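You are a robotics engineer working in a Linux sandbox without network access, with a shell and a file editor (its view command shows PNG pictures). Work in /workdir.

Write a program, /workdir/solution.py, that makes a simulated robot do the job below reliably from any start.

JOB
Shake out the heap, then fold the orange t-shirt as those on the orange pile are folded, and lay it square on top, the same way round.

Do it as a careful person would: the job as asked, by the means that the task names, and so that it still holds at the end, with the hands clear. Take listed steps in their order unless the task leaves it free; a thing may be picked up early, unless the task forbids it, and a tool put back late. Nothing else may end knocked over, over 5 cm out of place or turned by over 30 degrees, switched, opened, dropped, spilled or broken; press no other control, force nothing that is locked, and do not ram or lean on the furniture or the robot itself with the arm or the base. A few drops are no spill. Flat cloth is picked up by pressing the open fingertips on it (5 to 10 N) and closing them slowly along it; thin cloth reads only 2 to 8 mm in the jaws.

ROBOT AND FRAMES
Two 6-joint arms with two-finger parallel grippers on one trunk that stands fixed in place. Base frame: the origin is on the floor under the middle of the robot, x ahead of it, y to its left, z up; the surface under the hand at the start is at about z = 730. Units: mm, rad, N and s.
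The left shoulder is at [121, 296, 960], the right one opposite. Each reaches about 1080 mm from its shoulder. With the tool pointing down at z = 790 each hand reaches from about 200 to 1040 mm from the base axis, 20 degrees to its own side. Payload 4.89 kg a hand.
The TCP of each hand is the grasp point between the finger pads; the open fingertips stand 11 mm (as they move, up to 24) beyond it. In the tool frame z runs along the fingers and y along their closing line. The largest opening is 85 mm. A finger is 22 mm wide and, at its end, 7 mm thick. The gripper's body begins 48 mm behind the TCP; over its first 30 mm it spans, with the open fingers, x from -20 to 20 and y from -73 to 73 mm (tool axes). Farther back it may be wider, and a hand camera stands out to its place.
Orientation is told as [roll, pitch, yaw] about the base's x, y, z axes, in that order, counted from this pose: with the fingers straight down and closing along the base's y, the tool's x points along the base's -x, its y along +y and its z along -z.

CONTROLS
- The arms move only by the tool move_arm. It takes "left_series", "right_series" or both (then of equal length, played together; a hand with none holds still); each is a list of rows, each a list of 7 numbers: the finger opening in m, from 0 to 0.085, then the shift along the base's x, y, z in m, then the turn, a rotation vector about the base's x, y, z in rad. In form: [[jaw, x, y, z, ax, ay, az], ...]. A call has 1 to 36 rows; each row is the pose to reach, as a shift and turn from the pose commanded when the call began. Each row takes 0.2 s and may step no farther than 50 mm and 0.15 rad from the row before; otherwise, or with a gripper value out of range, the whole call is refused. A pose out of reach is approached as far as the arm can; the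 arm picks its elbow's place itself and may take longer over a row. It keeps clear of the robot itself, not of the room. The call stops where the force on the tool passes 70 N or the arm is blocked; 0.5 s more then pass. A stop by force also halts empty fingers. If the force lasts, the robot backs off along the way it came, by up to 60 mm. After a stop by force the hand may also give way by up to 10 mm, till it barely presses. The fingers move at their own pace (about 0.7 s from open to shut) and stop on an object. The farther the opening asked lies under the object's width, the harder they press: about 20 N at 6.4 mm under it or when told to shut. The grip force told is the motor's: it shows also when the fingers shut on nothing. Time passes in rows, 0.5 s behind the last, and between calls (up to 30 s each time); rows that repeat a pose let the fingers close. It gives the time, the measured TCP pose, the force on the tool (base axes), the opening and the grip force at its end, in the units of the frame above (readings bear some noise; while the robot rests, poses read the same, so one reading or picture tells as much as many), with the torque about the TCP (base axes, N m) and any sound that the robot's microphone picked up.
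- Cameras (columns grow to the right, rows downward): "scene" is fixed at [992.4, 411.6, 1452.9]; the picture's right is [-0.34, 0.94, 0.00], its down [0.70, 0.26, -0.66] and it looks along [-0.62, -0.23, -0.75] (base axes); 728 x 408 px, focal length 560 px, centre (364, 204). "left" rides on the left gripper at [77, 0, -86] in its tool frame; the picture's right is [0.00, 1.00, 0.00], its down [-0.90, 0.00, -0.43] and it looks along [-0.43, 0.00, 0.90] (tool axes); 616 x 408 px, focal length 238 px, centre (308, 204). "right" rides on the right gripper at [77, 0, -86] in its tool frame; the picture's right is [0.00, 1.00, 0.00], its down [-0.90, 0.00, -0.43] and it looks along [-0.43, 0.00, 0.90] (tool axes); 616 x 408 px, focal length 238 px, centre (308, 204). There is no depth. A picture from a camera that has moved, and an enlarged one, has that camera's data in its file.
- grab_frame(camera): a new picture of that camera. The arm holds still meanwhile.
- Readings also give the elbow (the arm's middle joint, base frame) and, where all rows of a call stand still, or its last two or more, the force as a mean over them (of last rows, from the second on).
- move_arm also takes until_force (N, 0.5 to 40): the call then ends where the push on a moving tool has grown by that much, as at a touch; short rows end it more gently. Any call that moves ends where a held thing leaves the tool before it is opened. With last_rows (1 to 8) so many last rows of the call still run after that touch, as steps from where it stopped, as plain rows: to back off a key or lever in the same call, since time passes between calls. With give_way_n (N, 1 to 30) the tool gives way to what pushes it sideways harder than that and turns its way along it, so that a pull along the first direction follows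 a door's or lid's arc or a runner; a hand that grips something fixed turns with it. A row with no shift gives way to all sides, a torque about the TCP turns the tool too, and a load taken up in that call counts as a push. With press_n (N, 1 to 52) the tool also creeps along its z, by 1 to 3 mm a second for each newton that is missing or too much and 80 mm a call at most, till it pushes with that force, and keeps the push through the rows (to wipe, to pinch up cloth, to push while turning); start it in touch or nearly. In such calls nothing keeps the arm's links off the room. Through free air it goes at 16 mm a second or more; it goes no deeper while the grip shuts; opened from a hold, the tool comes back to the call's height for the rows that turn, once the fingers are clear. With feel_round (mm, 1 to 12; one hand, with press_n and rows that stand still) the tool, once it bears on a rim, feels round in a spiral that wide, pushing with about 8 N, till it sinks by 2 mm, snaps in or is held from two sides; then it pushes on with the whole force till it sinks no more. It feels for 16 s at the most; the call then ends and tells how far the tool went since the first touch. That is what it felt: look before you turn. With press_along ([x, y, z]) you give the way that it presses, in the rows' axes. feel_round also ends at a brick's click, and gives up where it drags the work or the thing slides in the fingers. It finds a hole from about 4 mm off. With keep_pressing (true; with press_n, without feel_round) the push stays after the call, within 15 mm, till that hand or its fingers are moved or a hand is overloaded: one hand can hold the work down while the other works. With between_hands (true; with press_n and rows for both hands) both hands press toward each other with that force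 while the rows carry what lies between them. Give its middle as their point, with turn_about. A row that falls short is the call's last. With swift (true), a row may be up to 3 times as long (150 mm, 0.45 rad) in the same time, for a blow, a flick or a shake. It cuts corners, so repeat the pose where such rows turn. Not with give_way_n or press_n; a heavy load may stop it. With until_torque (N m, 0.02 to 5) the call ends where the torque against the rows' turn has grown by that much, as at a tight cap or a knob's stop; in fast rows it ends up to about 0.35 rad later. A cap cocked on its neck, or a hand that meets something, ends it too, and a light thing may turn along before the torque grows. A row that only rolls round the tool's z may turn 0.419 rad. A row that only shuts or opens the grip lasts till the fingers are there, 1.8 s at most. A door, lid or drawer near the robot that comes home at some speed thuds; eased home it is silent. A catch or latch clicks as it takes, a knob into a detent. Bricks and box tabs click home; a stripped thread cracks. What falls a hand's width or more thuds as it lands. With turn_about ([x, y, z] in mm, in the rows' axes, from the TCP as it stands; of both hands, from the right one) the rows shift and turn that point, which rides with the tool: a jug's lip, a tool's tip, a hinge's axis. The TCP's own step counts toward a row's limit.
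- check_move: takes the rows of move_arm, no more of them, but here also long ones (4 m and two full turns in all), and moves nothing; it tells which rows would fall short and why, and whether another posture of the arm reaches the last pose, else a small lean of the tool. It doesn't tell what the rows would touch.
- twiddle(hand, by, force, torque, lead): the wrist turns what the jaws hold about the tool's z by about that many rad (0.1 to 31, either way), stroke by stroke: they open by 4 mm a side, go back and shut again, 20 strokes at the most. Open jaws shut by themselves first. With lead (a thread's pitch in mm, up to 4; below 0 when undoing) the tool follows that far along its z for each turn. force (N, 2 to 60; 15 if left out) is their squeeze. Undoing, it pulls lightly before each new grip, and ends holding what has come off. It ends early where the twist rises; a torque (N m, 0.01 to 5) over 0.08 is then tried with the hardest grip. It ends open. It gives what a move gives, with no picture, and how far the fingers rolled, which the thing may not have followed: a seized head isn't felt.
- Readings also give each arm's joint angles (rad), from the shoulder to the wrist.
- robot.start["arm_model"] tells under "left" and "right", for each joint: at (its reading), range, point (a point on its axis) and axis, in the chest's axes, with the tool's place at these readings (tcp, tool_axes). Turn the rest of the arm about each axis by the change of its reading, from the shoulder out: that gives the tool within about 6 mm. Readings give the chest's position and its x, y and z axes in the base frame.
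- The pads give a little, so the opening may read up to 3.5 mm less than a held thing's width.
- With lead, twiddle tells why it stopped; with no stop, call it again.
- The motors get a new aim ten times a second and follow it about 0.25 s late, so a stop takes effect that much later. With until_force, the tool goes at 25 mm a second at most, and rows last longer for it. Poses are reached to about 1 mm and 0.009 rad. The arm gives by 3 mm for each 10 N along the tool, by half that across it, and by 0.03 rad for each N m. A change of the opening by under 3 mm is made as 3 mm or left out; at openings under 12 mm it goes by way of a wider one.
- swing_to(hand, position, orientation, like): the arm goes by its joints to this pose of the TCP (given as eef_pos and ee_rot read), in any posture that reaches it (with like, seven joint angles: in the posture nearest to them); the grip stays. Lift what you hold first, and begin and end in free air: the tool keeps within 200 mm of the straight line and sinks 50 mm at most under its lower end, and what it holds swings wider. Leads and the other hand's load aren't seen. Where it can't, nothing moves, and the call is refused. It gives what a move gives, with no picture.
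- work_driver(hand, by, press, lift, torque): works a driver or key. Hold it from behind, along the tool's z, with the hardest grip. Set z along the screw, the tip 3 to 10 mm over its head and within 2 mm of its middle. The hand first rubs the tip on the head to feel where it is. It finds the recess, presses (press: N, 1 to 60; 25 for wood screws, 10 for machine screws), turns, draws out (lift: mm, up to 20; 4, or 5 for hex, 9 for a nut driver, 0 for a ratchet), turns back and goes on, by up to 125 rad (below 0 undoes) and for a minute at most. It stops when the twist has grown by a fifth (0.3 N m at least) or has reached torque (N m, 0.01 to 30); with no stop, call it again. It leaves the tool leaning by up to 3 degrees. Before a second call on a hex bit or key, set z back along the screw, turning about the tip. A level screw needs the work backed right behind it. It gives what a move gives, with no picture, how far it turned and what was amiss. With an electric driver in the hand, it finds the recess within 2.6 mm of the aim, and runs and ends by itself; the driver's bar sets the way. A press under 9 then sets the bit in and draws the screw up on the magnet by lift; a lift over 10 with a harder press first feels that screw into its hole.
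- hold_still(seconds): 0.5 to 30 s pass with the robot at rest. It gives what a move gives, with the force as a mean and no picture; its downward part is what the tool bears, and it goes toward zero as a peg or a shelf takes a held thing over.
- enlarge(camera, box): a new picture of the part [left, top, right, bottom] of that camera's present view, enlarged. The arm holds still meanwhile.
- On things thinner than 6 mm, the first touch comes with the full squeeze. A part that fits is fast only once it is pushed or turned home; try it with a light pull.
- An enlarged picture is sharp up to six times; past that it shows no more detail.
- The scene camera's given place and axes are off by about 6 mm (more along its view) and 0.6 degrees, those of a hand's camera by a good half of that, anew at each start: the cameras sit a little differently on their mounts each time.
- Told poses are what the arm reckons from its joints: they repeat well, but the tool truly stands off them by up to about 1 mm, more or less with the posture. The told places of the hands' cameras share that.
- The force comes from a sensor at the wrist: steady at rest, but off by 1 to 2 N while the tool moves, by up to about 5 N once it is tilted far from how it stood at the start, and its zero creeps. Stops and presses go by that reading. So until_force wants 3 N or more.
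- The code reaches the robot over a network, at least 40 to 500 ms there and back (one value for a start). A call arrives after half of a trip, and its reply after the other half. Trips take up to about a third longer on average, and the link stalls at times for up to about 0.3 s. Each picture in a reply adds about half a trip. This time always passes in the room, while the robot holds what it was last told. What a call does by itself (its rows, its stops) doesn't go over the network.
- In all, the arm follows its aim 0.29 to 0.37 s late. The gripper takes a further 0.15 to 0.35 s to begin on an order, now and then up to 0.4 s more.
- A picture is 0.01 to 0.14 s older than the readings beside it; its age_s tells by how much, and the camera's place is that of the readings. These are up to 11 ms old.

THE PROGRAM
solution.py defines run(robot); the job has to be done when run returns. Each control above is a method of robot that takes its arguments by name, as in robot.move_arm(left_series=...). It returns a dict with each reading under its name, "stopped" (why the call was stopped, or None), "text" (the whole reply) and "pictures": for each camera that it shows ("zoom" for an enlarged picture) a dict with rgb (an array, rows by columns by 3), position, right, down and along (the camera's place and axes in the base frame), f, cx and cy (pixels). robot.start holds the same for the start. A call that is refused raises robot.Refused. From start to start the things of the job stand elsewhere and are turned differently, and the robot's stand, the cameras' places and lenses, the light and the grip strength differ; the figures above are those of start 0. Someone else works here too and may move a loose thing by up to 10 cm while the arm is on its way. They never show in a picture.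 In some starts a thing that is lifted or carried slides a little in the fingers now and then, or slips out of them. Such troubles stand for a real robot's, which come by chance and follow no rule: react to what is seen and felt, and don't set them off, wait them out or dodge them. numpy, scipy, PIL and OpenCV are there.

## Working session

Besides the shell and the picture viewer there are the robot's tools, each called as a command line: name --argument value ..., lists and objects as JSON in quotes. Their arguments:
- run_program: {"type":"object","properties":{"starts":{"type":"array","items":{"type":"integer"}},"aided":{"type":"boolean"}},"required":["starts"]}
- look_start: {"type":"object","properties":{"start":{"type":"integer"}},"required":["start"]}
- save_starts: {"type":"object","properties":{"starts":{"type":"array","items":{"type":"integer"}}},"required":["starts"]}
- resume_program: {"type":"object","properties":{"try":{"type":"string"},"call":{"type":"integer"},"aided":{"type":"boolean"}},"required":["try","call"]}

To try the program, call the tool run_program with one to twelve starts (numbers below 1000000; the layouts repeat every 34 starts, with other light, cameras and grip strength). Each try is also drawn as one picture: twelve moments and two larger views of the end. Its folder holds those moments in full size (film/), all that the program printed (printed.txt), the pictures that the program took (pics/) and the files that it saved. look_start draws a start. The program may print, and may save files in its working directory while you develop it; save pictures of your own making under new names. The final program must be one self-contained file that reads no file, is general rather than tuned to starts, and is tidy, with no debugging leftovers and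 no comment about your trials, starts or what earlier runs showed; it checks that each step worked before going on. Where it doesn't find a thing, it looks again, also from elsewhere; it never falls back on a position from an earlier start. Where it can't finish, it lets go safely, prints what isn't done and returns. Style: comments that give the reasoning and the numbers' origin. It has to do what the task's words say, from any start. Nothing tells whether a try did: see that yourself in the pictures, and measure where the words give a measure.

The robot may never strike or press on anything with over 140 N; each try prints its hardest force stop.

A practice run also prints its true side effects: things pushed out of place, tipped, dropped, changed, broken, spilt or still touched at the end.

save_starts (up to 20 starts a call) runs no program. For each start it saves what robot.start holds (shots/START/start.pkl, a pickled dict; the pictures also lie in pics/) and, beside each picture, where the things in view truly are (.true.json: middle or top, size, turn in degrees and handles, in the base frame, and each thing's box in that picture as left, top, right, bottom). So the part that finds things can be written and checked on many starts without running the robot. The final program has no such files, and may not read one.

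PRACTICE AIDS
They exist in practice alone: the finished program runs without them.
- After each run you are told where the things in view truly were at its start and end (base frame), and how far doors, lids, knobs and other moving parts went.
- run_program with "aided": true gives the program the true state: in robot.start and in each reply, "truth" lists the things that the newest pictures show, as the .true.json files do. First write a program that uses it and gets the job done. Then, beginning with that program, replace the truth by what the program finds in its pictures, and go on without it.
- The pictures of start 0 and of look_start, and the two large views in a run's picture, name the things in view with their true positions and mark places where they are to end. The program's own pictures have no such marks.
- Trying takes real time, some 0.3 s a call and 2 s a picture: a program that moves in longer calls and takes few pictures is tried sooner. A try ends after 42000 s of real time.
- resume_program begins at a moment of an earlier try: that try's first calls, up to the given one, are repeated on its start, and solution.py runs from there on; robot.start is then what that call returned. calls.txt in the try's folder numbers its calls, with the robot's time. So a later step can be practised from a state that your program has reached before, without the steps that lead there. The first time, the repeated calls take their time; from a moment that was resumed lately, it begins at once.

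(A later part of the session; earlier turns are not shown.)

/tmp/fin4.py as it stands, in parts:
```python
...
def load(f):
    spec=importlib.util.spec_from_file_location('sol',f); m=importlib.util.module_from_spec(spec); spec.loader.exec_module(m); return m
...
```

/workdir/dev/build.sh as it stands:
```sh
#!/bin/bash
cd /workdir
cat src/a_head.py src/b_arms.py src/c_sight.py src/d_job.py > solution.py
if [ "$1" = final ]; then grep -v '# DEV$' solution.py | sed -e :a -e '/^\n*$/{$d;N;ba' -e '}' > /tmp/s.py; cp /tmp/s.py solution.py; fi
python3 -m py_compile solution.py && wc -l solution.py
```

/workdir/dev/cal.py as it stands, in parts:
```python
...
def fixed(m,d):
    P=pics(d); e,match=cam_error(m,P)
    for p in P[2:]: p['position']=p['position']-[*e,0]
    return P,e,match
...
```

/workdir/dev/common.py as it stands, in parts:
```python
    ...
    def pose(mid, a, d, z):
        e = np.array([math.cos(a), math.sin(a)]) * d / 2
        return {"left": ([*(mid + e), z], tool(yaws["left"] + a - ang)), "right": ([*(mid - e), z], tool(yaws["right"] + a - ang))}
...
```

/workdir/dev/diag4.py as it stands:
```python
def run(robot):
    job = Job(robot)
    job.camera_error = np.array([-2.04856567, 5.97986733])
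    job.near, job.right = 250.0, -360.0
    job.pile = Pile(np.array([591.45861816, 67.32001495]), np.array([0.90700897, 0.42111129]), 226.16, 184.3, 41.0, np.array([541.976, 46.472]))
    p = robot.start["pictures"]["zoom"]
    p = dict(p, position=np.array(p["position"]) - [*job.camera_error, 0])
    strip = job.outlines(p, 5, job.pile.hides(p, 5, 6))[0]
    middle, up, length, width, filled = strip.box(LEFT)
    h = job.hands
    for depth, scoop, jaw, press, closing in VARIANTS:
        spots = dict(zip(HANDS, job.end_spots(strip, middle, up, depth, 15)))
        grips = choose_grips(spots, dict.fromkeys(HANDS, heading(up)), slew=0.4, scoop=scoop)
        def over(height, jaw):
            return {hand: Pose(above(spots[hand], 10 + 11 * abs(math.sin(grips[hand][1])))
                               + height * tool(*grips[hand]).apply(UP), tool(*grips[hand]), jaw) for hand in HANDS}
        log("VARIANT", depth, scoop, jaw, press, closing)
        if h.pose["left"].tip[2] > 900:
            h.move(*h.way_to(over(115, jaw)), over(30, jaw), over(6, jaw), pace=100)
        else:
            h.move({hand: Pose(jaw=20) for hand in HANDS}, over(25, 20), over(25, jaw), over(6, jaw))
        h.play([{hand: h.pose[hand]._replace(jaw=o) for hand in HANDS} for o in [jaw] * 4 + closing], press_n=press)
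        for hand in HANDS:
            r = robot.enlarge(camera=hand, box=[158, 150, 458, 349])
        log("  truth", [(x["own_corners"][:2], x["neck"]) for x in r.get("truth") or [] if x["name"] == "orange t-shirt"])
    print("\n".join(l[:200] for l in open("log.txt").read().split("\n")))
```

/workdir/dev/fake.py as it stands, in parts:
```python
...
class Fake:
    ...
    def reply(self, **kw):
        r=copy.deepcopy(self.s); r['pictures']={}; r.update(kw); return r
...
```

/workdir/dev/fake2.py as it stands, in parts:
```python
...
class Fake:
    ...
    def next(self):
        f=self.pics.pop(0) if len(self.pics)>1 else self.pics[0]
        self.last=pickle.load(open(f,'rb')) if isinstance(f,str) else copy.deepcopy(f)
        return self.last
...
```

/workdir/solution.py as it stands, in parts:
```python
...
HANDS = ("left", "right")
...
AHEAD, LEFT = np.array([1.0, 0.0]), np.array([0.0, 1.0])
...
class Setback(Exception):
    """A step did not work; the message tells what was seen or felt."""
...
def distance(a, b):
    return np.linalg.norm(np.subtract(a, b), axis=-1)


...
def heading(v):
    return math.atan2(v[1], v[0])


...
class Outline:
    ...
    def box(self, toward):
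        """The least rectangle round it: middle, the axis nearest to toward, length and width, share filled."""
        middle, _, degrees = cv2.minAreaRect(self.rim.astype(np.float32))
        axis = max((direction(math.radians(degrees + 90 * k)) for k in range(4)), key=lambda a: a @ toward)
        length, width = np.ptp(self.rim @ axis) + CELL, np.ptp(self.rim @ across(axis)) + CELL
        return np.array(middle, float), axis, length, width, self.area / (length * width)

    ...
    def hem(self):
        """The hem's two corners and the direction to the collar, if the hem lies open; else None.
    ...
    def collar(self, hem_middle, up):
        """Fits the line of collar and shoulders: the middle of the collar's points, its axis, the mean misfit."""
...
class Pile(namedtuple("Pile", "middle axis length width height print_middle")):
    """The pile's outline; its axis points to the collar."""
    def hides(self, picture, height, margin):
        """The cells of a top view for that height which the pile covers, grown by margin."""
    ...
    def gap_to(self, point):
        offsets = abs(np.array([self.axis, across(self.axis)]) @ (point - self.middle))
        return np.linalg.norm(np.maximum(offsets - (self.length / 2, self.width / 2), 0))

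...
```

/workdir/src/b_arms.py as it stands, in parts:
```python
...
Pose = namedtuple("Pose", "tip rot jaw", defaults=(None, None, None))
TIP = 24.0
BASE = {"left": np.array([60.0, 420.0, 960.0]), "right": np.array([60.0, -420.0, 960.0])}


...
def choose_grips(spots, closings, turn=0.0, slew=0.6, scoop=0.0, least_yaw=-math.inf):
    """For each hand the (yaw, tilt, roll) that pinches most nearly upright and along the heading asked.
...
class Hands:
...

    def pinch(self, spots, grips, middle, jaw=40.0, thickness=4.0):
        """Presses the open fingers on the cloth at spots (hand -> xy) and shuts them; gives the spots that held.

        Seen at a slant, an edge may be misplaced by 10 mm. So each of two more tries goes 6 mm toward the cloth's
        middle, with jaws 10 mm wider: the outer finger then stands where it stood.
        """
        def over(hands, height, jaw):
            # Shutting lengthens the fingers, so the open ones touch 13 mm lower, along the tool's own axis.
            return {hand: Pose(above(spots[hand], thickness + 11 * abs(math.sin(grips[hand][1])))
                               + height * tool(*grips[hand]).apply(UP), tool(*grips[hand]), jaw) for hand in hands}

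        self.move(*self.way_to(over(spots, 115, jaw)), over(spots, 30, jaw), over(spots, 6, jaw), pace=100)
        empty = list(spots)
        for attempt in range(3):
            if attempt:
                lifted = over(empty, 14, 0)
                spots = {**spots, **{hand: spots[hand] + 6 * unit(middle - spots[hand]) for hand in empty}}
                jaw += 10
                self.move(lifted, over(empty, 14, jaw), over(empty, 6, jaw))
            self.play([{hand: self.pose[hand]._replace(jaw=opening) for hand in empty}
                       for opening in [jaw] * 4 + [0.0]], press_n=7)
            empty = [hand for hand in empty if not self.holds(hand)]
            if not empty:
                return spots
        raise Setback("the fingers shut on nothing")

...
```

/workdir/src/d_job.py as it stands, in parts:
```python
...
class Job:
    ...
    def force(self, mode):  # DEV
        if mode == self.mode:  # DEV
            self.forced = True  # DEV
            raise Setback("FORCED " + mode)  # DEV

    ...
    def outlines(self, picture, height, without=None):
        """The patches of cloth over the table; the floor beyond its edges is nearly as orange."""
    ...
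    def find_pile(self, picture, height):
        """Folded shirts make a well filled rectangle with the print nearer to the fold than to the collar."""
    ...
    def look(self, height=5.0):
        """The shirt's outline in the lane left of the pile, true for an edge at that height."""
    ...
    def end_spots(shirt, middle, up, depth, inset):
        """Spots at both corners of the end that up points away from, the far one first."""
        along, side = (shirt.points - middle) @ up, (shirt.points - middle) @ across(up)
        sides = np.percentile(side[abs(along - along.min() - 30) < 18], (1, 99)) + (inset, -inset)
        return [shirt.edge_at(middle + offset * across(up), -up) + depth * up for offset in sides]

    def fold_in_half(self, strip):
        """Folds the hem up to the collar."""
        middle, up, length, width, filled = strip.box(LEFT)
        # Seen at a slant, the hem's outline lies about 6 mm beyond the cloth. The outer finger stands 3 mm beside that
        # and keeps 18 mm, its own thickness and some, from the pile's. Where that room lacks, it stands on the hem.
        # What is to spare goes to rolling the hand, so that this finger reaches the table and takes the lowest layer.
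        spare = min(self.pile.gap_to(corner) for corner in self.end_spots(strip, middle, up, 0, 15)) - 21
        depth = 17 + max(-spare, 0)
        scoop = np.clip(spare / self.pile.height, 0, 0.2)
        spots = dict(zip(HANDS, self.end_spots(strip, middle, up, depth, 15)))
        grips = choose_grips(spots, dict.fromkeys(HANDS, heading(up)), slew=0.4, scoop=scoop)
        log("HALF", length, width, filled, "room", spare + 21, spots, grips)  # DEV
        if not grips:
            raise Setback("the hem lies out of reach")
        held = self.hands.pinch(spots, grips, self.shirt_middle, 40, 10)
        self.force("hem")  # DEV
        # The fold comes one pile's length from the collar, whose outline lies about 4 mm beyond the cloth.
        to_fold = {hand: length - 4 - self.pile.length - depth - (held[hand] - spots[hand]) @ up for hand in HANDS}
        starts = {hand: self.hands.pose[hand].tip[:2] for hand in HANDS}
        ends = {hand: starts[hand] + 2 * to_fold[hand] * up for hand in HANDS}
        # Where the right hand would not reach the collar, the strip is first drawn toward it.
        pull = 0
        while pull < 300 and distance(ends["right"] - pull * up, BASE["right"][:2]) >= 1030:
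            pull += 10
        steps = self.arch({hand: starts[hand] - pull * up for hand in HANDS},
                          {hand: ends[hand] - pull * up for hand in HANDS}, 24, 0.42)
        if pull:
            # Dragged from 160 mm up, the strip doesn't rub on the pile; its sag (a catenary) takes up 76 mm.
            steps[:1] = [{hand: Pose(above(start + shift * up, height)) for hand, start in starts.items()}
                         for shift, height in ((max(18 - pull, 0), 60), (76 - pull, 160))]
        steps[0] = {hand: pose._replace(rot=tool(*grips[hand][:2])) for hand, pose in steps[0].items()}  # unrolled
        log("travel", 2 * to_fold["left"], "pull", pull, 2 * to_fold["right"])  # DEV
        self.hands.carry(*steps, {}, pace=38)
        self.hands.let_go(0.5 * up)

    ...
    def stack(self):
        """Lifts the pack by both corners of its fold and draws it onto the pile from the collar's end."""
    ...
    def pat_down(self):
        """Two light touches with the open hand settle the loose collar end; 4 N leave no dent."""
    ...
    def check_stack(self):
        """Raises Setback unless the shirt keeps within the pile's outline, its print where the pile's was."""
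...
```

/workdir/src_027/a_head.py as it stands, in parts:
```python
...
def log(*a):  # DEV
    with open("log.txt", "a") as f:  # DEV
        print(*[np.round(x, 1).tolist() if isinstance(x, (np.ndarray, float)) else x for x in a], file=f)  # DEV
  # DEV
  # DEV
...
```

View /workdir/view/a.png

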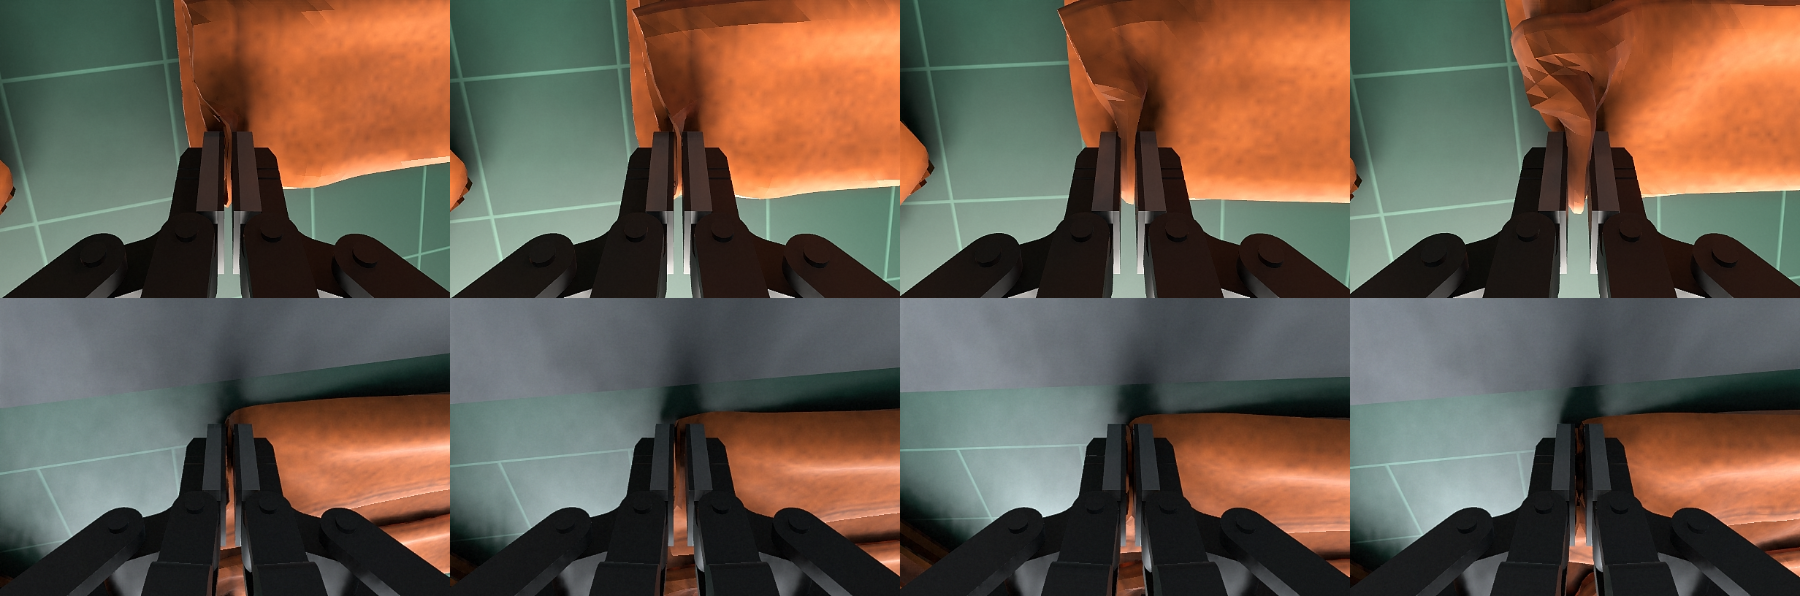

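```bash
cd /workdir; python3 - <<'E'
def sub(path, pairs):
    s=open(path).read()
    for a,b in pairs:
        assert s.count(a)==1,(path,a,s.count(a))
        s=s.replace(a,b)
    open(path,'w').write(s)
sub('src/b_arms.py',[
('middle, jaw=40.0, thickness=4.0):','middle, jaw=40.0, thickness=4.0, press=7.0):'),
('''        Seen at a slant, an edge may be misplaced by 10 mm. So each of two more tries goes 6 mm toward the cloth's
        middle, with jaws 10 mm wider: the outer finger then stands where it stood.
''','''        Seen at a slant, an edge may be misplaced by 10 mm. So each of two more tries goes 6 mm toward the cloth's
        middle, with jaws 10 mm wider (the outer finger then stands where it stood) and with the firmest press.
'''),
('''                jaw += 10
''','''                jaw, press = jaw + 10, FIRM_PRESS
'''),
('press_n=7)','press_n=press)'),
('''TIP = 24.0
''','''TIP = 24.0
FIRM_PRESS = 10.0  # cloth is pinched up with 5 to 10 N
'''),
])
s=open('src/d_job.py').read()
a=s.index("        # Seen at a slant, the hem's outline"); b=s.index("        # Where the right hand would not reach the collar")
s=s[:a]+'''        # Seen at a slant, the hem's outline lies about 6 mm beyond the cloth. The outer finger stands 5 mm beside that
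        # and keeps 18 mm, its own thickness and some, from the pile's. Where that room lacks, it stands on the hem.
        # What is to spare goes to rolling the hand, so that this finger reaches the table and takes the lowest layer.
        spare = min(self.pile.gap_to(corner) for corner in self.end_spots(strip, middle, up, 0, 15)) - 23
        depth = 15 + max(-spare, 0)
        scoop = np.clip(spare / self.pile.height, 0, 0.2)
        spots = dict(zip(HANDS, self.end_spots(strip, middle, up, depth, 15)))
        grips = choose_grips(spots, dict.fromkeys(HANDS, heading(up)), slew=0.4, scoop=scoop)
        log("HALF", length, width, filled, "room", spare + 23, spots, grips)  # DEV
        if not grips:
            raise Setback("the hem lies out of reach")
        held = self.hands.pinch(spots, grips, self.shirt_middle, 40, 10, FIRM_PRESS)
        self.force("hem")  # DEV
        starts, ends = {hand: self.hands.pose[hand].tip[:2] for hand in HANDS}, {}
        for hand, start in starts.items():
            # About 16 mm of the outline's length end up between the pads, however deep the spot. Jaws that read
            # under 1.85 mm have only nipped the edge. The fold is to come one pile's length from the collar.
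            taken = 16 if self.hands.reply[hand + "_opening"] > 1.85 else 4
            ends[hand] = start + spots[hand] - held[hand] + 2 * (length - taken - self.pile.length) * up
'''+s[b:]
s=s.replace('log("travel", 2 * to_fold["left"], "pull", pull, 2 * to_fold["right"])','log("travel", distance(starts["left"], ends["left"]), "pull", pull, distance(starts["right"], ends["right"]))')
open('src/d_job.py','w').write(s)
E
cat > dev/mkdiag.py <<'E'
"""mkdiag.py RUN [full]: appends to solution.py a run() that goes on from the first strip of that run; prints the call."""
import sys; sys.path.insert(0,'/workdir/dev')
from cal import *
d=sys.argv[1]; m=load(d+'/solution.py'); P,e,match=fixed(m,d); j=job(m,P); pile=j.find_pile(P[3],41)
calls=[int(l.split()[0]) for l in open(d+'/calls.txt') if 'enlarge' in l]
k=next(i-1 for i,p in enumerate(P) if i>5 and p['f']>500)
print('resume at call',calls[k],file=sys.stderr)
print('''

def run(robot):
    job = Job(robot)
    job.camera_error = np.array(%s)
    job.near, job.right = %f, %f
    job.pile = Pile(np.array(%s), np.array(%s), %f, %f, 41.0, np.array(%s))
    p = robot.start["pictures"]["zoom"]
    p = dict(p, position=np.array(p["position"]) - [*job.camera_error, 0])
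    strip = job.outlines(p, 5, job.pile.hides(p, 5, 6))[0]
    job.shirt_middle = strip.points.mean(0)
    log("picture", 0, [(x["own_corners"], x["neck"]) for x in robot.start["truth"] if x["name"] == "orange t-shirt"], job.pile.length)
    try:
        job.fold_in_half(strip)
        %s
    except Setback as s:
        log("SETBACK", s)
    print("\\n".join(l[:170] for l in open("log.txt").read().split("\\n") if not l.startswith("  call") or int(l.split()[1]) < 8))
'''%(e.tolist(),j.near,j.right,pile.middle.tolist(),pile.axis.tolist(),pile.length,pile.width,pile.print_middle.tolist(),
 'job.stack(); job.pat_down(); job.check_stack()' if len(sys.argv)>2 else 'log("PACK", *job.look(14).box(LEFT)[2:])'))
E
for s in 412 419; do python3 dev/mkdiag.py runs/027_start$s >/dev/null; done; bash dev/build.sh; python3 dev/mkdiag.py runs/027_start414 full >> solution.py; python3 -m py_compile solution.py
```

```text
1176 solution.py
resume at call 57
resume at call 57
resume at call 57
```

resume_program --try "027_start414" --call 57 --aided true

```text
start 414: the program ran to its end; ended at 225 s after 24 calls; force stops 0; side effects: none; picture: runs/033_start414/film.png
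truly, at the start (base frame, mm): orange t-shirt middle [708.0, 326.0, 763.0], its own corners (two of the hem, then the upper outer ends) [[713.0, 370.0, 731.0], [719.0, 315.0, 732.0], [714.0, 210.0, 731.0], [645.0, 353.0, 733.0]], the middle of its top edge [711.0, 293.0, 782.0], 18% lying open; folded orange t-shirt middle [638.0, -53.0, 761.0], turned -100.0 degrees; round brush middle [423.0, 562.0, 781.0], turned -94.0 degrees; folded orange t-shirt middle [648.0, -56.0, 740.0], turned -103.0 degrees; rod oil bottle middle [426.0, 612.0, 786.0], turned -94.0 degrees; sheet cleaner bottle middle [430.0, 666.0, 789.0], turned -94.0 degrees; caddy middle [429.0, 640.0, 746.0], turned -94.0 degrees; glue stick middle [434.0, 718.0, 778.0], turned -94.0 degrees
truly, at the end (base frame, mm): orange t-shirt middle [632.0, -61.0, 788.0], its own corners (two of the hem, then the upper outer ends) [[711.0, -53.0, 773.0], [686.0, -122.0, 773.0], [682.0, -20.0, 787.0], [647.0, -127.0, 803.0]], the middle of its top edge [727.0, -76.0, 774.0], 24% lying open; folded orange t-shirt middle [638.0, -53.0, 761.0], turned -100.0 degrees; folded orange t-shirt middle [648.0, -56.0, 740.0], turned -103.0 degrees
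picture 0 [([[621.0, 108.0, 738.0], [581.0, 121.0, 740.0], [666.0, 444.0, 758.0], [531.0, 442.0, 745.0]], [602.0, 538.0, 732.0])] 221.1
HALF 449.2 167.7 0.9 room 58.8 {'left': array([668.9910168 , 122.93988966]), 'right': array([538.78668009, 126.94239685])} {'left': (np.float64(-0.01226931630004957), np.
  call 1 t=166.2 dt=3.2 real 3  l [671.0, 122.0, 748.0] o=40.4 r [538.0, 126.0, 748.0] o=41.2
  call 2 t=169.3 dt=3.1 real 24  l [668.0, 126.0, 734.0] o=3.6 r [541.0, 130.0, 735.0] o=2.8 [0.8, 3.3, 9.8] [-0.9, -2.2, 9.5]
travel 424.2 pull 70 424.2
  call 3 t=174.2 dt=4.9 real 53  l [671.0, 480.0, 750.0] o=3.6 r [545.0, 483.0, 750.0] o=2.8
  call 4 t=176.5 dt=2.3 real 24  l [671.0, 505.0, 805.0] o=30.4 r [546.0, 508.0, 804.0] o=29.6
  call 5 t=180.1 dt=3.6 real 6  l [639.0, -31.0, 1133.0] o=84.8 r [350.0, -321.0, 976.0] o=40.8
picture 1 [([[617.0, 519.0, 746.0], [586.0, 506.0, 740.0], [674.0, 400.0, 746.0], [534.0, 402.0, 742.0]], [607.0, 491.0, 732.0], 0.24, 773.0)]
pile? [640.7, -54.1] [1.0, -0.2] 220.5 180.8 91.3 [592.0, -44.7] 4452
  call 7 t=183.4 dt=3.3 real 2  l [600.0, 462.0, 1233.0] o=84.8 r [350.0, -320.0, 976.0] o=40.8
picture 2 [([[617.0, 519.0, 746.0], [586.0, 506.0, 740.0], [674.0, 400.0, 746.0], [534.0, 402.0, 742.0]], [607.0, 491.0, 732.0], 0.24, 773.0)]
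look: area 34948.0 print 0 wall 544.0
PACK 227.4 170.8 0.9
pack spots {'left': array([663.78725536, 307.84969965]), 'right': array([546.92130127, 313.80144228])} {'left': (np.float64(-0.04252761997331156), np.float64(-0.200000000
picture 3 [([[711.0, -53.0, 773.0], [686.0, -122.0, 773.0], [682.0, -20.0, 787.0], [647.0, -127.0, 803.0]], [727.0, -76.0, 774.0], 0.24, 814.0)]
FINAL overhang far, left, near, right [-0.2, -3.3, -4.0, 7.7] print shift [13.1, -1.5] bulge 5.1 4376
```

```bash
cd /workdir; bash dev/build.sh; python3 dev/mkdiag.py runs/027_start412 full >> solution.py; python3 -m py_compile solution.py
```

```text
1176 solution.py
resume at call 57
```

resume_program --try "027_start412" --call 57 --aided true

```text
start 412: the program ran to its end; ended at 209 s after 24 calls; force stops 0; side effects: none; picture: runs/034_start412/film.png
truly, at the start (base frame, mm): orange t-shirt middle [652.0, 394.0, 763.0], its own corners (two of the hem, then the upper outer ends) [[647.0, 350.0, 731.0], [641.0, 405.0, 732.0], [646.0, 510.0, 731.0], [715.0, 367.0, 733.0]], the middle of its top edge [649.0, 427.0, 782.0], 18% lying open; folded orange t-shirt middle [593.0, 55.0, 761.0], turned -68.0 degrees; folded orange t-shirt middle [600.0, 63.0, 740.0], turned -70.0 degrees; round brush middle [443.0, 663.0, 781.0], turned -95.0 degrees; rod oil bottle middle [447.0, 712.0, 786.0], turned -95.0 degrees; caddy middle [450.0, 740.0, 746.0], turned -95.0 degrees; sheet cleaner bottle middle [452.0, 766.0, 789.0], turned -95.0 degrees; glue stick middle [457.0, 818.0, 778.0], turned -95.0 degrees
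truly, at the end (base frame, mm): orange t-shirt middle [572.0, 45.0, 788.0], its own corners (two of the hem, then the upper outer ends) [[646.0, 93.0, 773.0], [664.0, 47.0, 773.0], [578.0, 125.0, 777.0], [633.0, 9.0, 794.0]], the middle of its top edge [659.0, 99.0, 773.0], 23% lying open; folded orange t-shirt middle [593.0, 55.0, 761.0], turned -68.0 degrees; folded orange t-shirt middle [600.0, 63.0, 740.0], turned -70.0 degrees
picture 0 [([[618.0, 211.0, 747.0], [584.0, 222.0, 739.0], [661.0, 554.0, 761.0], [522.0, 540.0, 748.0]], [577.0, 635.0, 732.0])] 220.0
HALF 447.0 168.0 0.9 room 24.4 {'left': array([665.79770571, 220.88605566]), 'right': array([536.94908991, 222.9760952 ])} {'left': (np.float64(0.0285636552090498), np.fl
  call 1 t=153.6 dt=2.8 real 4  l [667.0, 221.0, 749.0] o=40.3 r [536.0, 223.0, 749.0] o=40.8
  call 2 t=156.5 dt=2.9 real 30  l [664.0, 222.0, 733.0] o=3.9 r [540.0, 225.0, 735.0] o=3.9 [0.5, 1.2, 10.7] [0.5, -0.3, 9.8]
travel 422.0 pull 160 422.0
  call 3 t=161.4 dt=4.9 real 59  l [656.0, 484.0, 750.0] o=3.6 r [532.0, 484.0, 748.0] o=3.9
  call 4 t=163.4 dt=2.0 real 20  l [654.0, 509.0, 805.0] o=29.6 r [532.0, 510.0, 802.0] o=29.9
  call 5 t=166.8 dt=3.4 real 3  l [591.0, 80.0, 1134.0] o=85.3 r [349.0, -321.0, 974.0] o=40.8
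picture 1 [([[616.0, 531.0, 735.0], [576.0, 520.0, 735.0], [680.0, 409.0, 753.0], [531.0, 402.0, 742.0]], [602.0, 486.0, 732.0], 0.25, 772.0)]
pile? [592.8, 56.1] [0.9, 0.4] 220.5 180.1 90.6 [545.5, 37.5] 4856
  call 7 t=169.3 dt=2.5 real 1  l [552.0, 589.0, 1234.0] o=85.3 r [350.0, -321.0, 974.0] o=40.8
picture 2 [([[616.0, 531.0, 735.0], [576.0, 520.0, 735.0], [680.0, 409.0, 753.0], [531.0, 402.0, 742.0]], [602.0, 486.0, 732.0], 0.25, 772.0)]
look: area 36352.0 print 0 wall 650.0
PACK 234.6 171.3 0.9
pack spots {'left': array([651.20518479, 311.9675787 ]), 'right': array([541.15302086, 313.94314818])} {'left': (np.float64(0.011904200035491641), np.float64(-0.200000000
picture 3 [([[646.0, 93.0, 773.0], [664.0, 47.0, 773.0], [578.0, 125.0, 777.0], [633.0, 9.0, 794.0]], [659.0, 99.0, 773.0], 0.23, 815.0)]
FINAL overhang far, left, near, right [-3.6, 2.9, 6.4, 1.6] print shift [-7.0, -0.3] bulge 7.1 5096
SETBACK the shirt does not lie square on the pile
```

```bash
cd /workdir; cp src_027/solution.py solution.py; cat > dev/h10.py <<'E'
import pickle,cv2,numpy as np,glob,sys
rows=[]
for r in sys.argv[1:]:
    d=glob.glob('/workdir/runs/%s_*'%r)[0]+'/'
    f=sorted(glob.glob(d+'pics/*_zoom.png'))[0]
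    ims=[cv2.imread(f)[40:400,160:460,::-1]]
    ims.append(pickle.load(open(d+'p02.pkl','rb'))['rgb'][100:340,200:400])
    ims.append(pickle.load(open(d+'p03.pkl','rb'))['rgb'][:,104:512])
    ims+=pickle.load(open(glob.glob(d+'views*.pkl')[0],'rb'))[1:2] or [ims[0]*0]
    rows.append(np.hstack([cv2.resize(np.ascontiguousarray(i),(w,408)) for i,w in zip(ims,(340,340,408,616))]))
cv2.imwrite('/workdir/view/a.png',np.vstack(rows)[...,::-1])
E
python3 dev/h10.py 033 034
```

```text
(no output)
```

View /workdir/view/a.png

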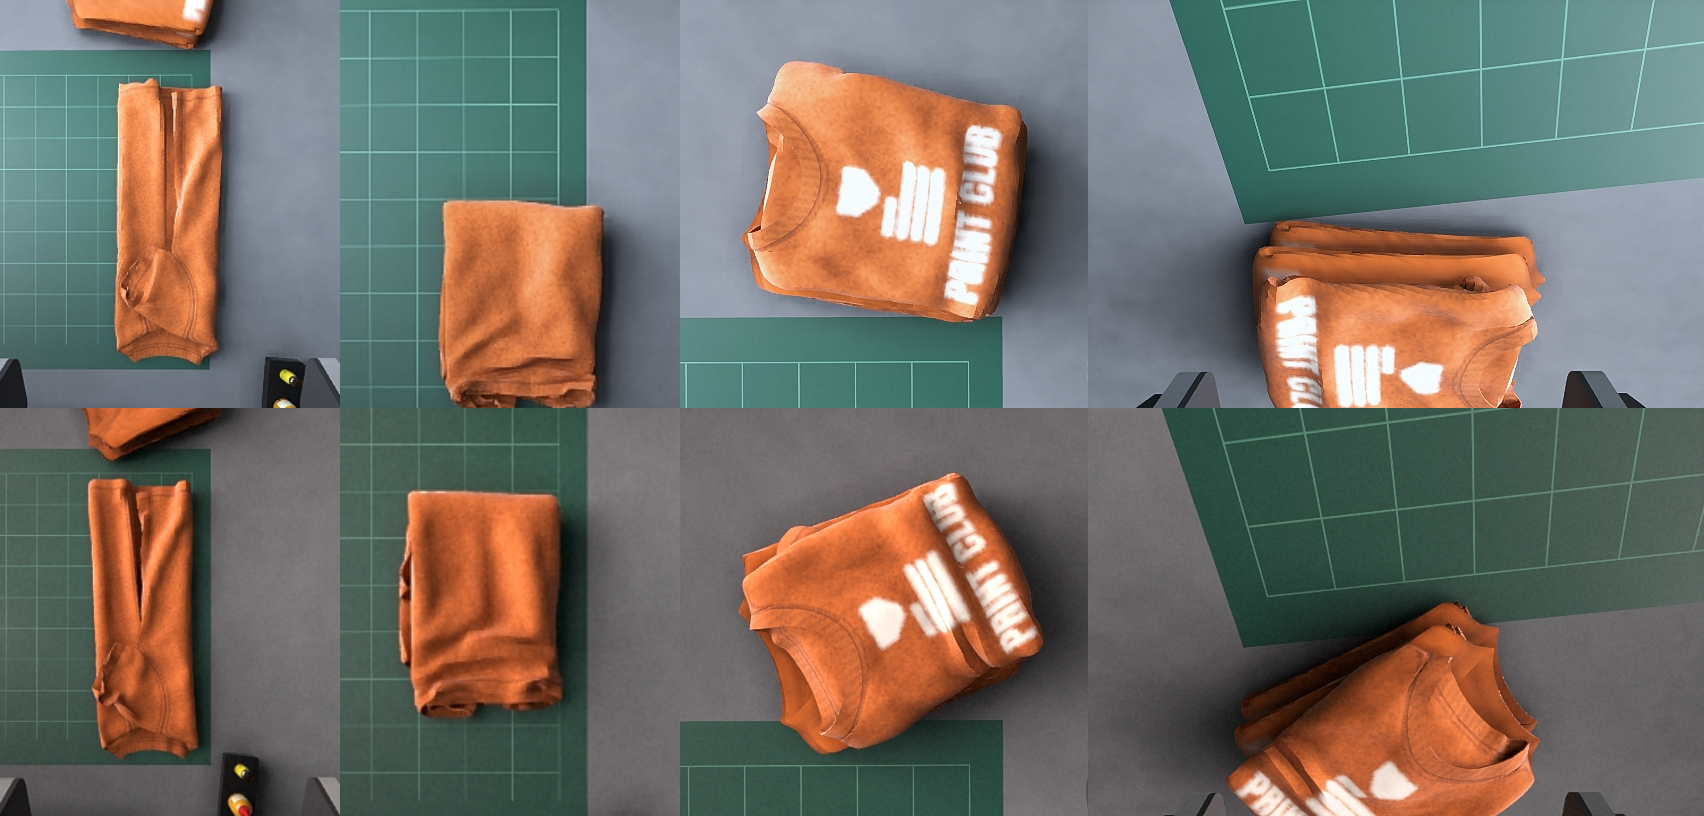

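```bash
cd /workdir; python3 - <<'E'
s=open('src/d_job.py').read()
a=s.index("        starts, ends = {hand: self.hands.pose[hand].tip[:2] for hand in HANDS}, {}"); b=s.index("        # Where the right hand would not reach the collar")
s=s[:a]+'''        # The jaws tell how much of the strip's length they have gathered: 5 mm where they read 1.5 mm (a nip at the
        # edge), 32 mm at 3.9 mm. The fold comes one pile's length from the collar, and the hem level with the collar.
        taken = {hand: np.clip(11 * self.hands.reply[hand + "_opening"] - 11, 4, 36) for hand in HANDS}
        travel = 2 * (length - self.pile.length) - np.mean(list(taken.values()))
        starts = {hand: self.hands.pose[hand].tip[:2] for hand in HANDS}
        ends = {hand: starts[hand] + spots[hand] - held[hand] + (travel - taken[hand]) * up for hand in HANDS}
'''+s[b:]
open('src/d_job.py','w').write(s)
E
sed -n 431,470p src/d_job.py; bash dev/build.sh; python3 dev/mkdiag.py runs/027_start412 full >> solution.py; python3 -m py_compile solution.py
```

```text
    def fold_in_half(self, strip):
        """Folds the hem up to the collar."""
        middle, up, length, width, filled = strip.box(LEFT)
        # Seen at a slant, the hem's outline lies about 6 mm beyond the cloth. The outer finger stands 5 mm beside that
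        # and keeps 18 mm, its own thickness and some, from the pile's. Where that room lacks, it stands on the hem.
        # What is to spare goes to rolling the hand, so that this finger reaches the table and takes the lowest layer.
        spare = min(self.pile.gap_to(corner) for corner in self.end_spots(strip, middle, up, 0, 15)) - 23
        depth = 15 + max(-spare, 0)
        scoop = np.clip(spare / self.pile.height, 0, 0.2)
        spots = dict(zip(HANDS, self.end_spots(strip, middle, up, depth, 15)))
        grips = choose_grips(spots, dict.fromkeys(HANDS, heading(up)), slew=0.4, scoop=scoop)
        log("HALF", length, width, filled, "room", spare + 23, spots, grips)  # DEV
        if not grips:
            raise Setback("the hem lies out of reach")
        held = self.hands.pinch(spots, grips, self.shirt_middle, 40, 10, FIRM_PRESS)
        self.force("hem")  # DEV
        # The jaws tell how much of the strip's length they have gathered: 5 mm where they read 1.5 mm (a nip at the
        # edge), 32 mm at 3.9 mm. The fold comes one pile's length from the collar, and the hem level with the collar.
        taken = {hand: np.clip(11 * self.hands.reply[hand + "_opening"] - 11, 4, 36) for hand in HANDS}
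        travel = 2 * (length - self.pile.length) - np.mean(list(taken.values()))
        starts = {hand: self.hands.pose[hand].tip[:2] for hand in HANDS}
        ends = {hand: starts[hand] + spots[hand] - held[hand] + (travel - taken[hand]) * up for hand in HANDS}
        # Where the right hand would not reach the collar, the strip is first drawn toward it.
        pull = 0
        while pull < 300 and distance(ends["right"] - pull * up, BASE["right"][:2]) >= 1030:
            pull += 10
        steps = self.arch({hand: starts[hand] - pull * up for hand in HANDS},
                          {hand: ends[hand] - pull * up for hand in HANDS}, 24, 0.42)
        if pull:
            # Dragged from 160 mm up, the strip doesn't rub on the pile; its sag (a catenary) takes up 76 mm.
            steps[:1] = [{hand: Pose(above(start + shift * up, height)) for hand, start in starts.items()}
                         for shift, height in ((max(18 - pull, 0), 60), (76 - pull, 160))]
        steps[0] = {hand: pose._replace(rot=tool(*grips[hand][:2])) for hand, pose in steps[0].items()}  # unrolled
        log("travel", distance(starts["left"], ends["left"]), "pull", pull, distance(starts["right"], ends["right"]))  # DEV
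        self.hands.carry(*steps, {}, pace=38)
        self.hands.let_go(0.5 * up)

    # ------------------------------------------------------------ stacking

    def stack(self):
1176 solution.pyresume at call 57
```

resume_program --try "027_start412" --call 57 --aided true

```text
start 412: the program ran to its end; ended at 210 s after 24 calls; force stops 0; side effects: none; picture: runs/035_start412/film.png
truly, at the start (base frame, mm): orange t-shirt middle [652.0, 394.0, 763.0], its own corners (two of the hem, then the upper outer ends) [[647.0, 350.0, 731.0], [641.0, 405.0, 732.0], [646.0, 510.0, 731.0], [715.0, 367.0, 733.0]], the middle of its top edge [649.0, 427.0, 782.0], 18% lying open; folded orange t-shirt middle [593.0, 55.0, 761.0], turned -68.0 degrees; folded orange t-shirt middle [600.0, 63.0, 740.0], turned -70.0 degrees; round brush middle [443.0, 663.0, 781.0], turned -95.0 degrees; rod oil bottle middle [447.0, 712.0, 786.0], turned -95.0 degrees; caddy middle [450.0, 740.0, 746.0], turned -95.0 degrees; sheet cleaner bottle middle [452.0, 766.0, 789.0], turned -95.0 degrees; glue stick middle [457.0, 818.0, 778.0], turned -95.0 degrees
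truly, at the end (base frame, mm): orange t-shirt middle [589.0, 48.0, 787.0], its own corners (two of the hem, then the upper outer ends) [[655.0, 105.0, 773.0], [676.0, 22.0, 775.0], [615.0, 118.0, 786.0], [657.0, 18.0, 792.0]], the middle of its top edge [692.0, 96.0, 773.0], 25% lying open; folded orange t-shirt middle [593.0, 55.0, 761.0], turned -68.0 degrees; folded orange t-shirt middle [600.0, 63.0, 740.0], turned -70.0 degrees
picture 0 [([[618.0, 211.0, 747.0], [584.0, 222.0, 739.0], [661.0, 554.0, 761.0], [522.0, 540.0, 748.0]], [577.0, 635.0, 732.0])] 220.0
HALF 446.0 167.9 0.9 room 24.3 {'left': array([665.45596633, 220.87695999]), 'right': array([536.88754997, 223.03126634])} {'left': (np.float64(0.028401452053907317), np.
  call 1 t=153.6 dt=2.8 real 7  l [667.0, 221.0, 748.0] o=40.3 r [536.0, 222.0, 748.0] o=40.8
  call 2 t=156.4 dt=2.8 real 41  l [664.0, 222.0, 733.0] o=3.9 r [540.0, 225.0, 734.0] o=3.1 [-0.1, 1.7, 10.0] [-1.1, 0.3, 9.5]
travel 392.5 pull 140 401.3
  call 3 t=161.4 dt=5.0 real 96  l [654.0, 475.0, 749.0] o=3.9 r [532.0, 484.0, 748.0] o=3.1
  call 4 t=163.4 dt=2.0 real 41  l [655.0, 499.0, 805.0] o=29.9 r [532.0, 509.0, 803.0] o=29.9
  call 5 t=166.3 dt=2.9 real 3  l [591.0, 79.0, 1133.0] o=85.3 r [349.0, -322.0, 974.0] o=40.0
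picture 1 [([[615.0, 520.0, 734.0], [577.0, 510.0, 735.0], [677.0, 419.0, 757.0], [529.0, 421.0, 741.0]], [602.0, 505.0, 732.0], 0.24, 771.0)]
pile? [592.8, 55.9] [0.9, 0.4] 220.8 179.8 90.6 [544.8, 38.5] 3468
  call 7 t=169.1 dt=2.8 real 2  l [552.0, 589.0, 1233.0] o=85.3 r [349.0, -322.0, 974.0] o=40.0
picture 2 [([[615.0, 520.0, 734.0], [577.0, 510.0, 735.0], [677.0, 419.0, 757.0], [529.0, 421.0, 741.0]], [602.0, 505.0, 732.0], 0.24, 771.0)]
look: area 34340.0 print 0 wall 648.0
PACK 221.8 171.3 0.9
pack spots {'left': array([644.74280564, 313.95922316]), 'right': array([535.00972349, 323.95511674])} {'left': (np.float64(-0.015383350562679254), np.float64(-0.20000000
picture 3 [([[655.0, 105.0, 773.0], [676.0, 22.0, 775.0], [615.0, 118.0, 786.0], [657.0, 18.0, 792.0]], [692.0, 96.0, 773.0], 0.25, 810.0)]
FINAL overhang far, left, near, right [8.5, 1.6, -3.4, 8.5] print shift [21.4, -0.3] bulge 9.1 4676
```

```bash
cd /workdir; cp src_027/solution.py solution.py; python3 dev/h10.py 034 035
```

```text
(no output)
```

View /workdir/view/a.png

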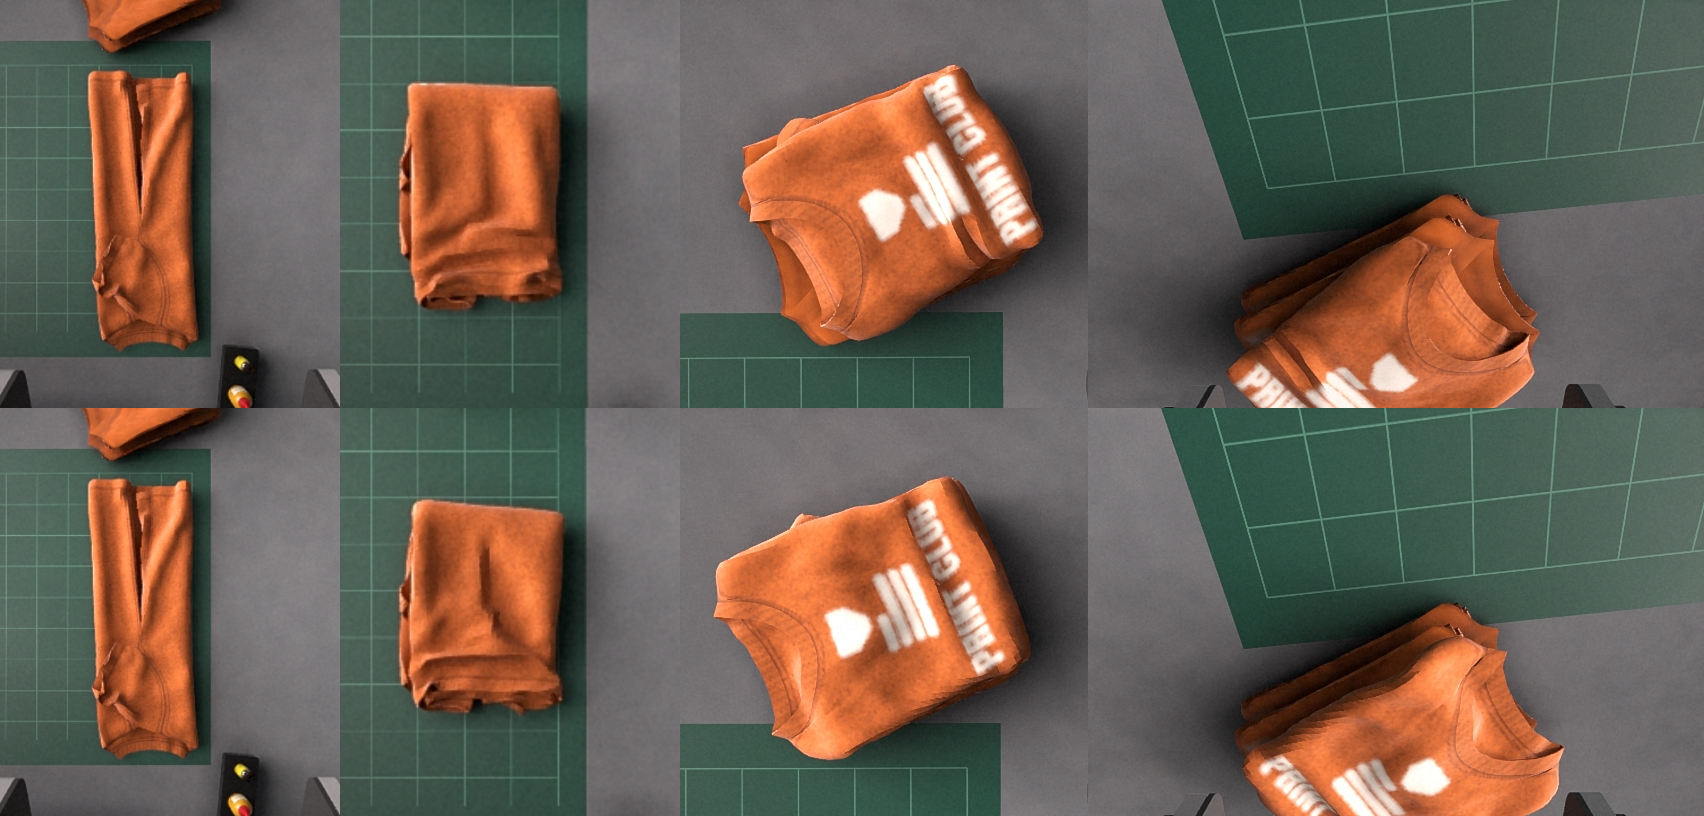

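```bash
cd /workdir; bash dev/build.sh; timeout 200 python3 dev/t1.py q 4 28 2>&1 | tail -8 | cut -c1-200; bash dev/build.sh final; awk 'length>120' solution.py; python3 -m pyflakes solution.py 2>&1 | head; grep -n "DEV\|log(\|pickle\|open(" solution.py; diff src_027/solution.py solution.py; mkdir -p src_036; cp src/*.py solution.py src_036/; md5sum solution.py; uptime
```

```text
1176 solution.py
4 face True survey l0.4 e99 r2.0| look l0.4 e99 r1.8| one l0.3 e99 r1.2| two l0.5 e99 r1.7| hemfind l0.0 e99 r0.0| hem l0.5 e89 r1.1| top l0.5 e99 r1.4| flat l0.5 e99 r1.4| crease l0.5 e49 r2.7| side 
4 face False survey l0.4 e99 r2.0| look l0.4 e99 r1.8| one l0.3 e99 r1.2| two l0.5 e99 r1.7| hemfind l0.0 e99 r0.0| hem l1.1 e99 r1.2| onetop l0.4 e99 r1.7| flat l0.4 e99 r1.2| crease l0.9 e60 r1.2| s
28 face True survey l0.4 e99 r1.9| look l0.4 e99 r1.8| one l0.3 e99 r1.3| two l0.5 e99 r1.8| hemfind l0.0 e99 r0.0| hem l0.5 e80 r1.1| top l0.5 e99 r1.5| flat l0.5 e99 r1.5| crease l0.5 e48 r2.8| side
28 face False survey l0.4 e99 r1.9| look l0.4 e99 r1.8| one l0.3 e99 r1.3| two l0.5 e99 r1.8| hemfind l0.0 e99 r0.0| hem l1.2 e99 r1.2| onetop l0.3 e99 r2.6| flat l0.4 e99 r1.9| crease l1.0 e56 r1.1| 
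1101 solution.py
python3.13: No module named pyflakes
403:    level = np.log(rgb + 10)
421:        self.shade = np.where(inner, np.log(rgb[1] + 10), 0)
594:        turned, usual = (np.log(colours(self.picture(place, WIDE_BOX, yaw), 0)[1][window] + 10)
68a69
> FIRM_PRESS = 10.0  # cloth is pinched up with 5 to 10 N
286,287c287,292
<     def pinch(self, spots, grips, jaw=40.0, thickness=4.0, widen=10.0):
<         """Presses the open fingers on the cloth at spots (hand -> xy) and shuts them; three tries, each wider."""
---
>     def pinch(self, spots, grips, middle, jaw=40.0, thickness=4.0, press=7.0):
>         """Presses the open fingers on the cloth at spots (hand -> xy) and shuts them; gives the spots that held.
> 
>         Seen at a slant, an edge may be misplaced by 10 mm. So each of two more tries goes 6 mm toward the cloth's
>         middle, with jaws 10 mm wider (the outer finger then stands where it stood) and with the firmest press.
>         """
297,298c302,305
<                 jaw += widen
<                 self.move(over(empty, 14, 0), over(empty, 14, jaw), over(empty, 6, jaw))
---
>                 lifted = over(empty, 14, 0)
>                 spots = {**spots, **{hand: spots[hand] + 6 * unit(middle - spots[hand]) for hand in empty}}
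>                 jaw, press = jaw + 10, FIRM_PRESS
>                 self.move(lifted, over(empty, 14, jaw), over(empty, 6, jaw))
300c307
<                        for opening in [jaw] * 4 + [0.0]], press_n=7)
---
>                        for opening in [jaw] * 4 + [0.0]], press_n=press)
303c310
<                 return
---
>                 return spots
376c383,386
<     """By ratios, which hold in light and shade (about r : g : b = 10 : 5 : 2.5) until the sun clips the red."""
---
>     """By ratios, which hold in light and shade (about r : g : b = 10 : 5 : 2.5) until the sun clips the red.
> 
>     Cameras clip at 230 to 255. The cloth then pales toward yellow, whereas the print's blurred edges are pinkish.
>     """
378c388
<             | (r > 235) & (r - b > 52))
---
>             | (r > 235) & (r - b > 52) | (r > 205) & (r - b > 34) & (g - b > 0.5 * (r - b)))
552a563
>         self.shirt_middle = None  # where it was last seen or laid
637a649
>                 self.shirt_middle = found[0].points.mean(0)
691c703
<         self.lay_by_one(shirt, self.one_hand_way()[1] if last in ("one", "top") else shirt.points.mean(0))
---
>         self.lay_by_one(shirt, self.one_hand_way()[1] if last in ("one", "top") else self.shirt_middle)
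741c753
<             self.hands.pinch({"left": spot}, grips, jaw, thickness)
---
>             self.hands.pinch({"left": spot}, grips, self.shirt_middle, jaw, thickness)
779c791
<                 self.hands.pinch(places, grips, jaw)
---
>                 self.hands.pinch(places, grips, self.shirt_middle, jaw)
875c887
<         self.hands.pinch(spots, grips, 40)
---
>         self.hands.pinch(spots, grips, self.shirt_middle)
910c922
<             spots, ends = {}, {}
---
>             spots = {}
916d927
<                     ends[hand] = spots[hand] - 2 * free * max((spots[hand] - origin) @ free - fold - 4, 12)
922c933,934
<             self.hands.pinch(spots, grips, 36)
---
>             spots = self.hands.pinch(spots, grips, self.shirt_middle, 36)
>             ends = {hand: spot - 2 * free * max((spot - origin) @ free - fold - 4, 12) for hand, spot in spots.items()}
945,949c957,961
<         # The outer finger stands 8 mm beside the hem and keeps 18 mm, its own thickness and some, from the pile's
<         # outline. Where that room lacks, it stands on the hem instead. What is to spare first goes to rolling the
<         # hand, so that this finger reaches the table and takes the lowest layer too, then to a second try's wider jaws.
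<         spare = min(self.pile.gap_to(corner) for corner in self.end_spots(strip, middle, up, 0, 15)) - 26
<         depth = 12 + max(-spare, 0)
---
>         # Seen at a slant, the hem's outline lies about 6 mm beyond the cloth. The outer finger stands 5 mm beside that
>         # and keeps 18 mm, its own thickness and some, from the pile's. Where that room lacks, it stands on the hem.
>         # What is to spare goes to rolling the hand, so that this finger reaches the table and takes the lowest layer.
>         spare = min(self.pile.gap_to(corner) for corner in self.end_spots(strip, middle, up, 0, 15)) - 23
>         depth = 15 + max(-spare, 0)
955,958c967,971
<         self.hands.pinch(spots, grips, 40, 10, widen=np.clip(spare - scoop * self.pile.height, 0, 10))
<         # The inner finger takes the cloth 20 mm farther in and draws the strip back by as much. The pack
<         # is made 16 mm shorter than the pile: it gains as much as its fold rounds out and when it is lifted.
<         travel = 2 * (length - depth - 20 - (self.pile.length - 16))
---
>         held = self.hands.pinch(spots, grips, self.shirt_middle, 40, 10, FIRM_PRESS)
>         # The jaws tell how much of the strip's length they have gathered: 5 mm where they read 1.5 mm (a nip at the
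>         # edge), 32 mm at 3.9 mm. The fold comes one pile's length from the collar, and the hem level with the collar.
>         taken = {hand: np.clip(11 * self.hands.reply[hand + "_opening"] - 11, 4, 36) for hand in HANDS}
>         travel = 2 * (length - self.pile.length) - np.mean(list(taken.values()))
959a973
>         ends = {hand: starts[hand] + spots[hand] - held[hand] + (travel - taken[hand]) * up for hand in HANDS}
962c976
<         while pull < 300 and distance(starts["right"] + (travel - pull) * up, BASE["right"][:2]) >= 1030:
---
>         while pull < 300 and distance(ends["right"] - pull * up, BASE["right"][:2]) >= 1030:
964,965c978,979
<         steps = self.arch({hand: start - pull * up for hand, start in starts.items()},
<                           {hand: start + (travel - pull) * up for hand, start in starts.items()}, 24, 0.42)
---
>         steps = self.arch({hand: starts[hand] - pull * up for hand in HANDS},
>                           {hand: ends[hand] - pull * up for hand in HANDS}, 24, 0.42)
992,993c1006,1007
<         self.hands.pinch(spots, grips, 52, 12)
<         self.over_pile = True
---
>         self.hands.pinch(spots, grips, self.shirt_middle, 52, 12)
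>         self.shirt_middle, self.over_pile = pile.middle, True
4392f8500af41adaf01fb76a6caf54f7  solution.py
 08:07:42 up  7:15,  0 users,  load average: 0.24, 0.07, 0.02
```

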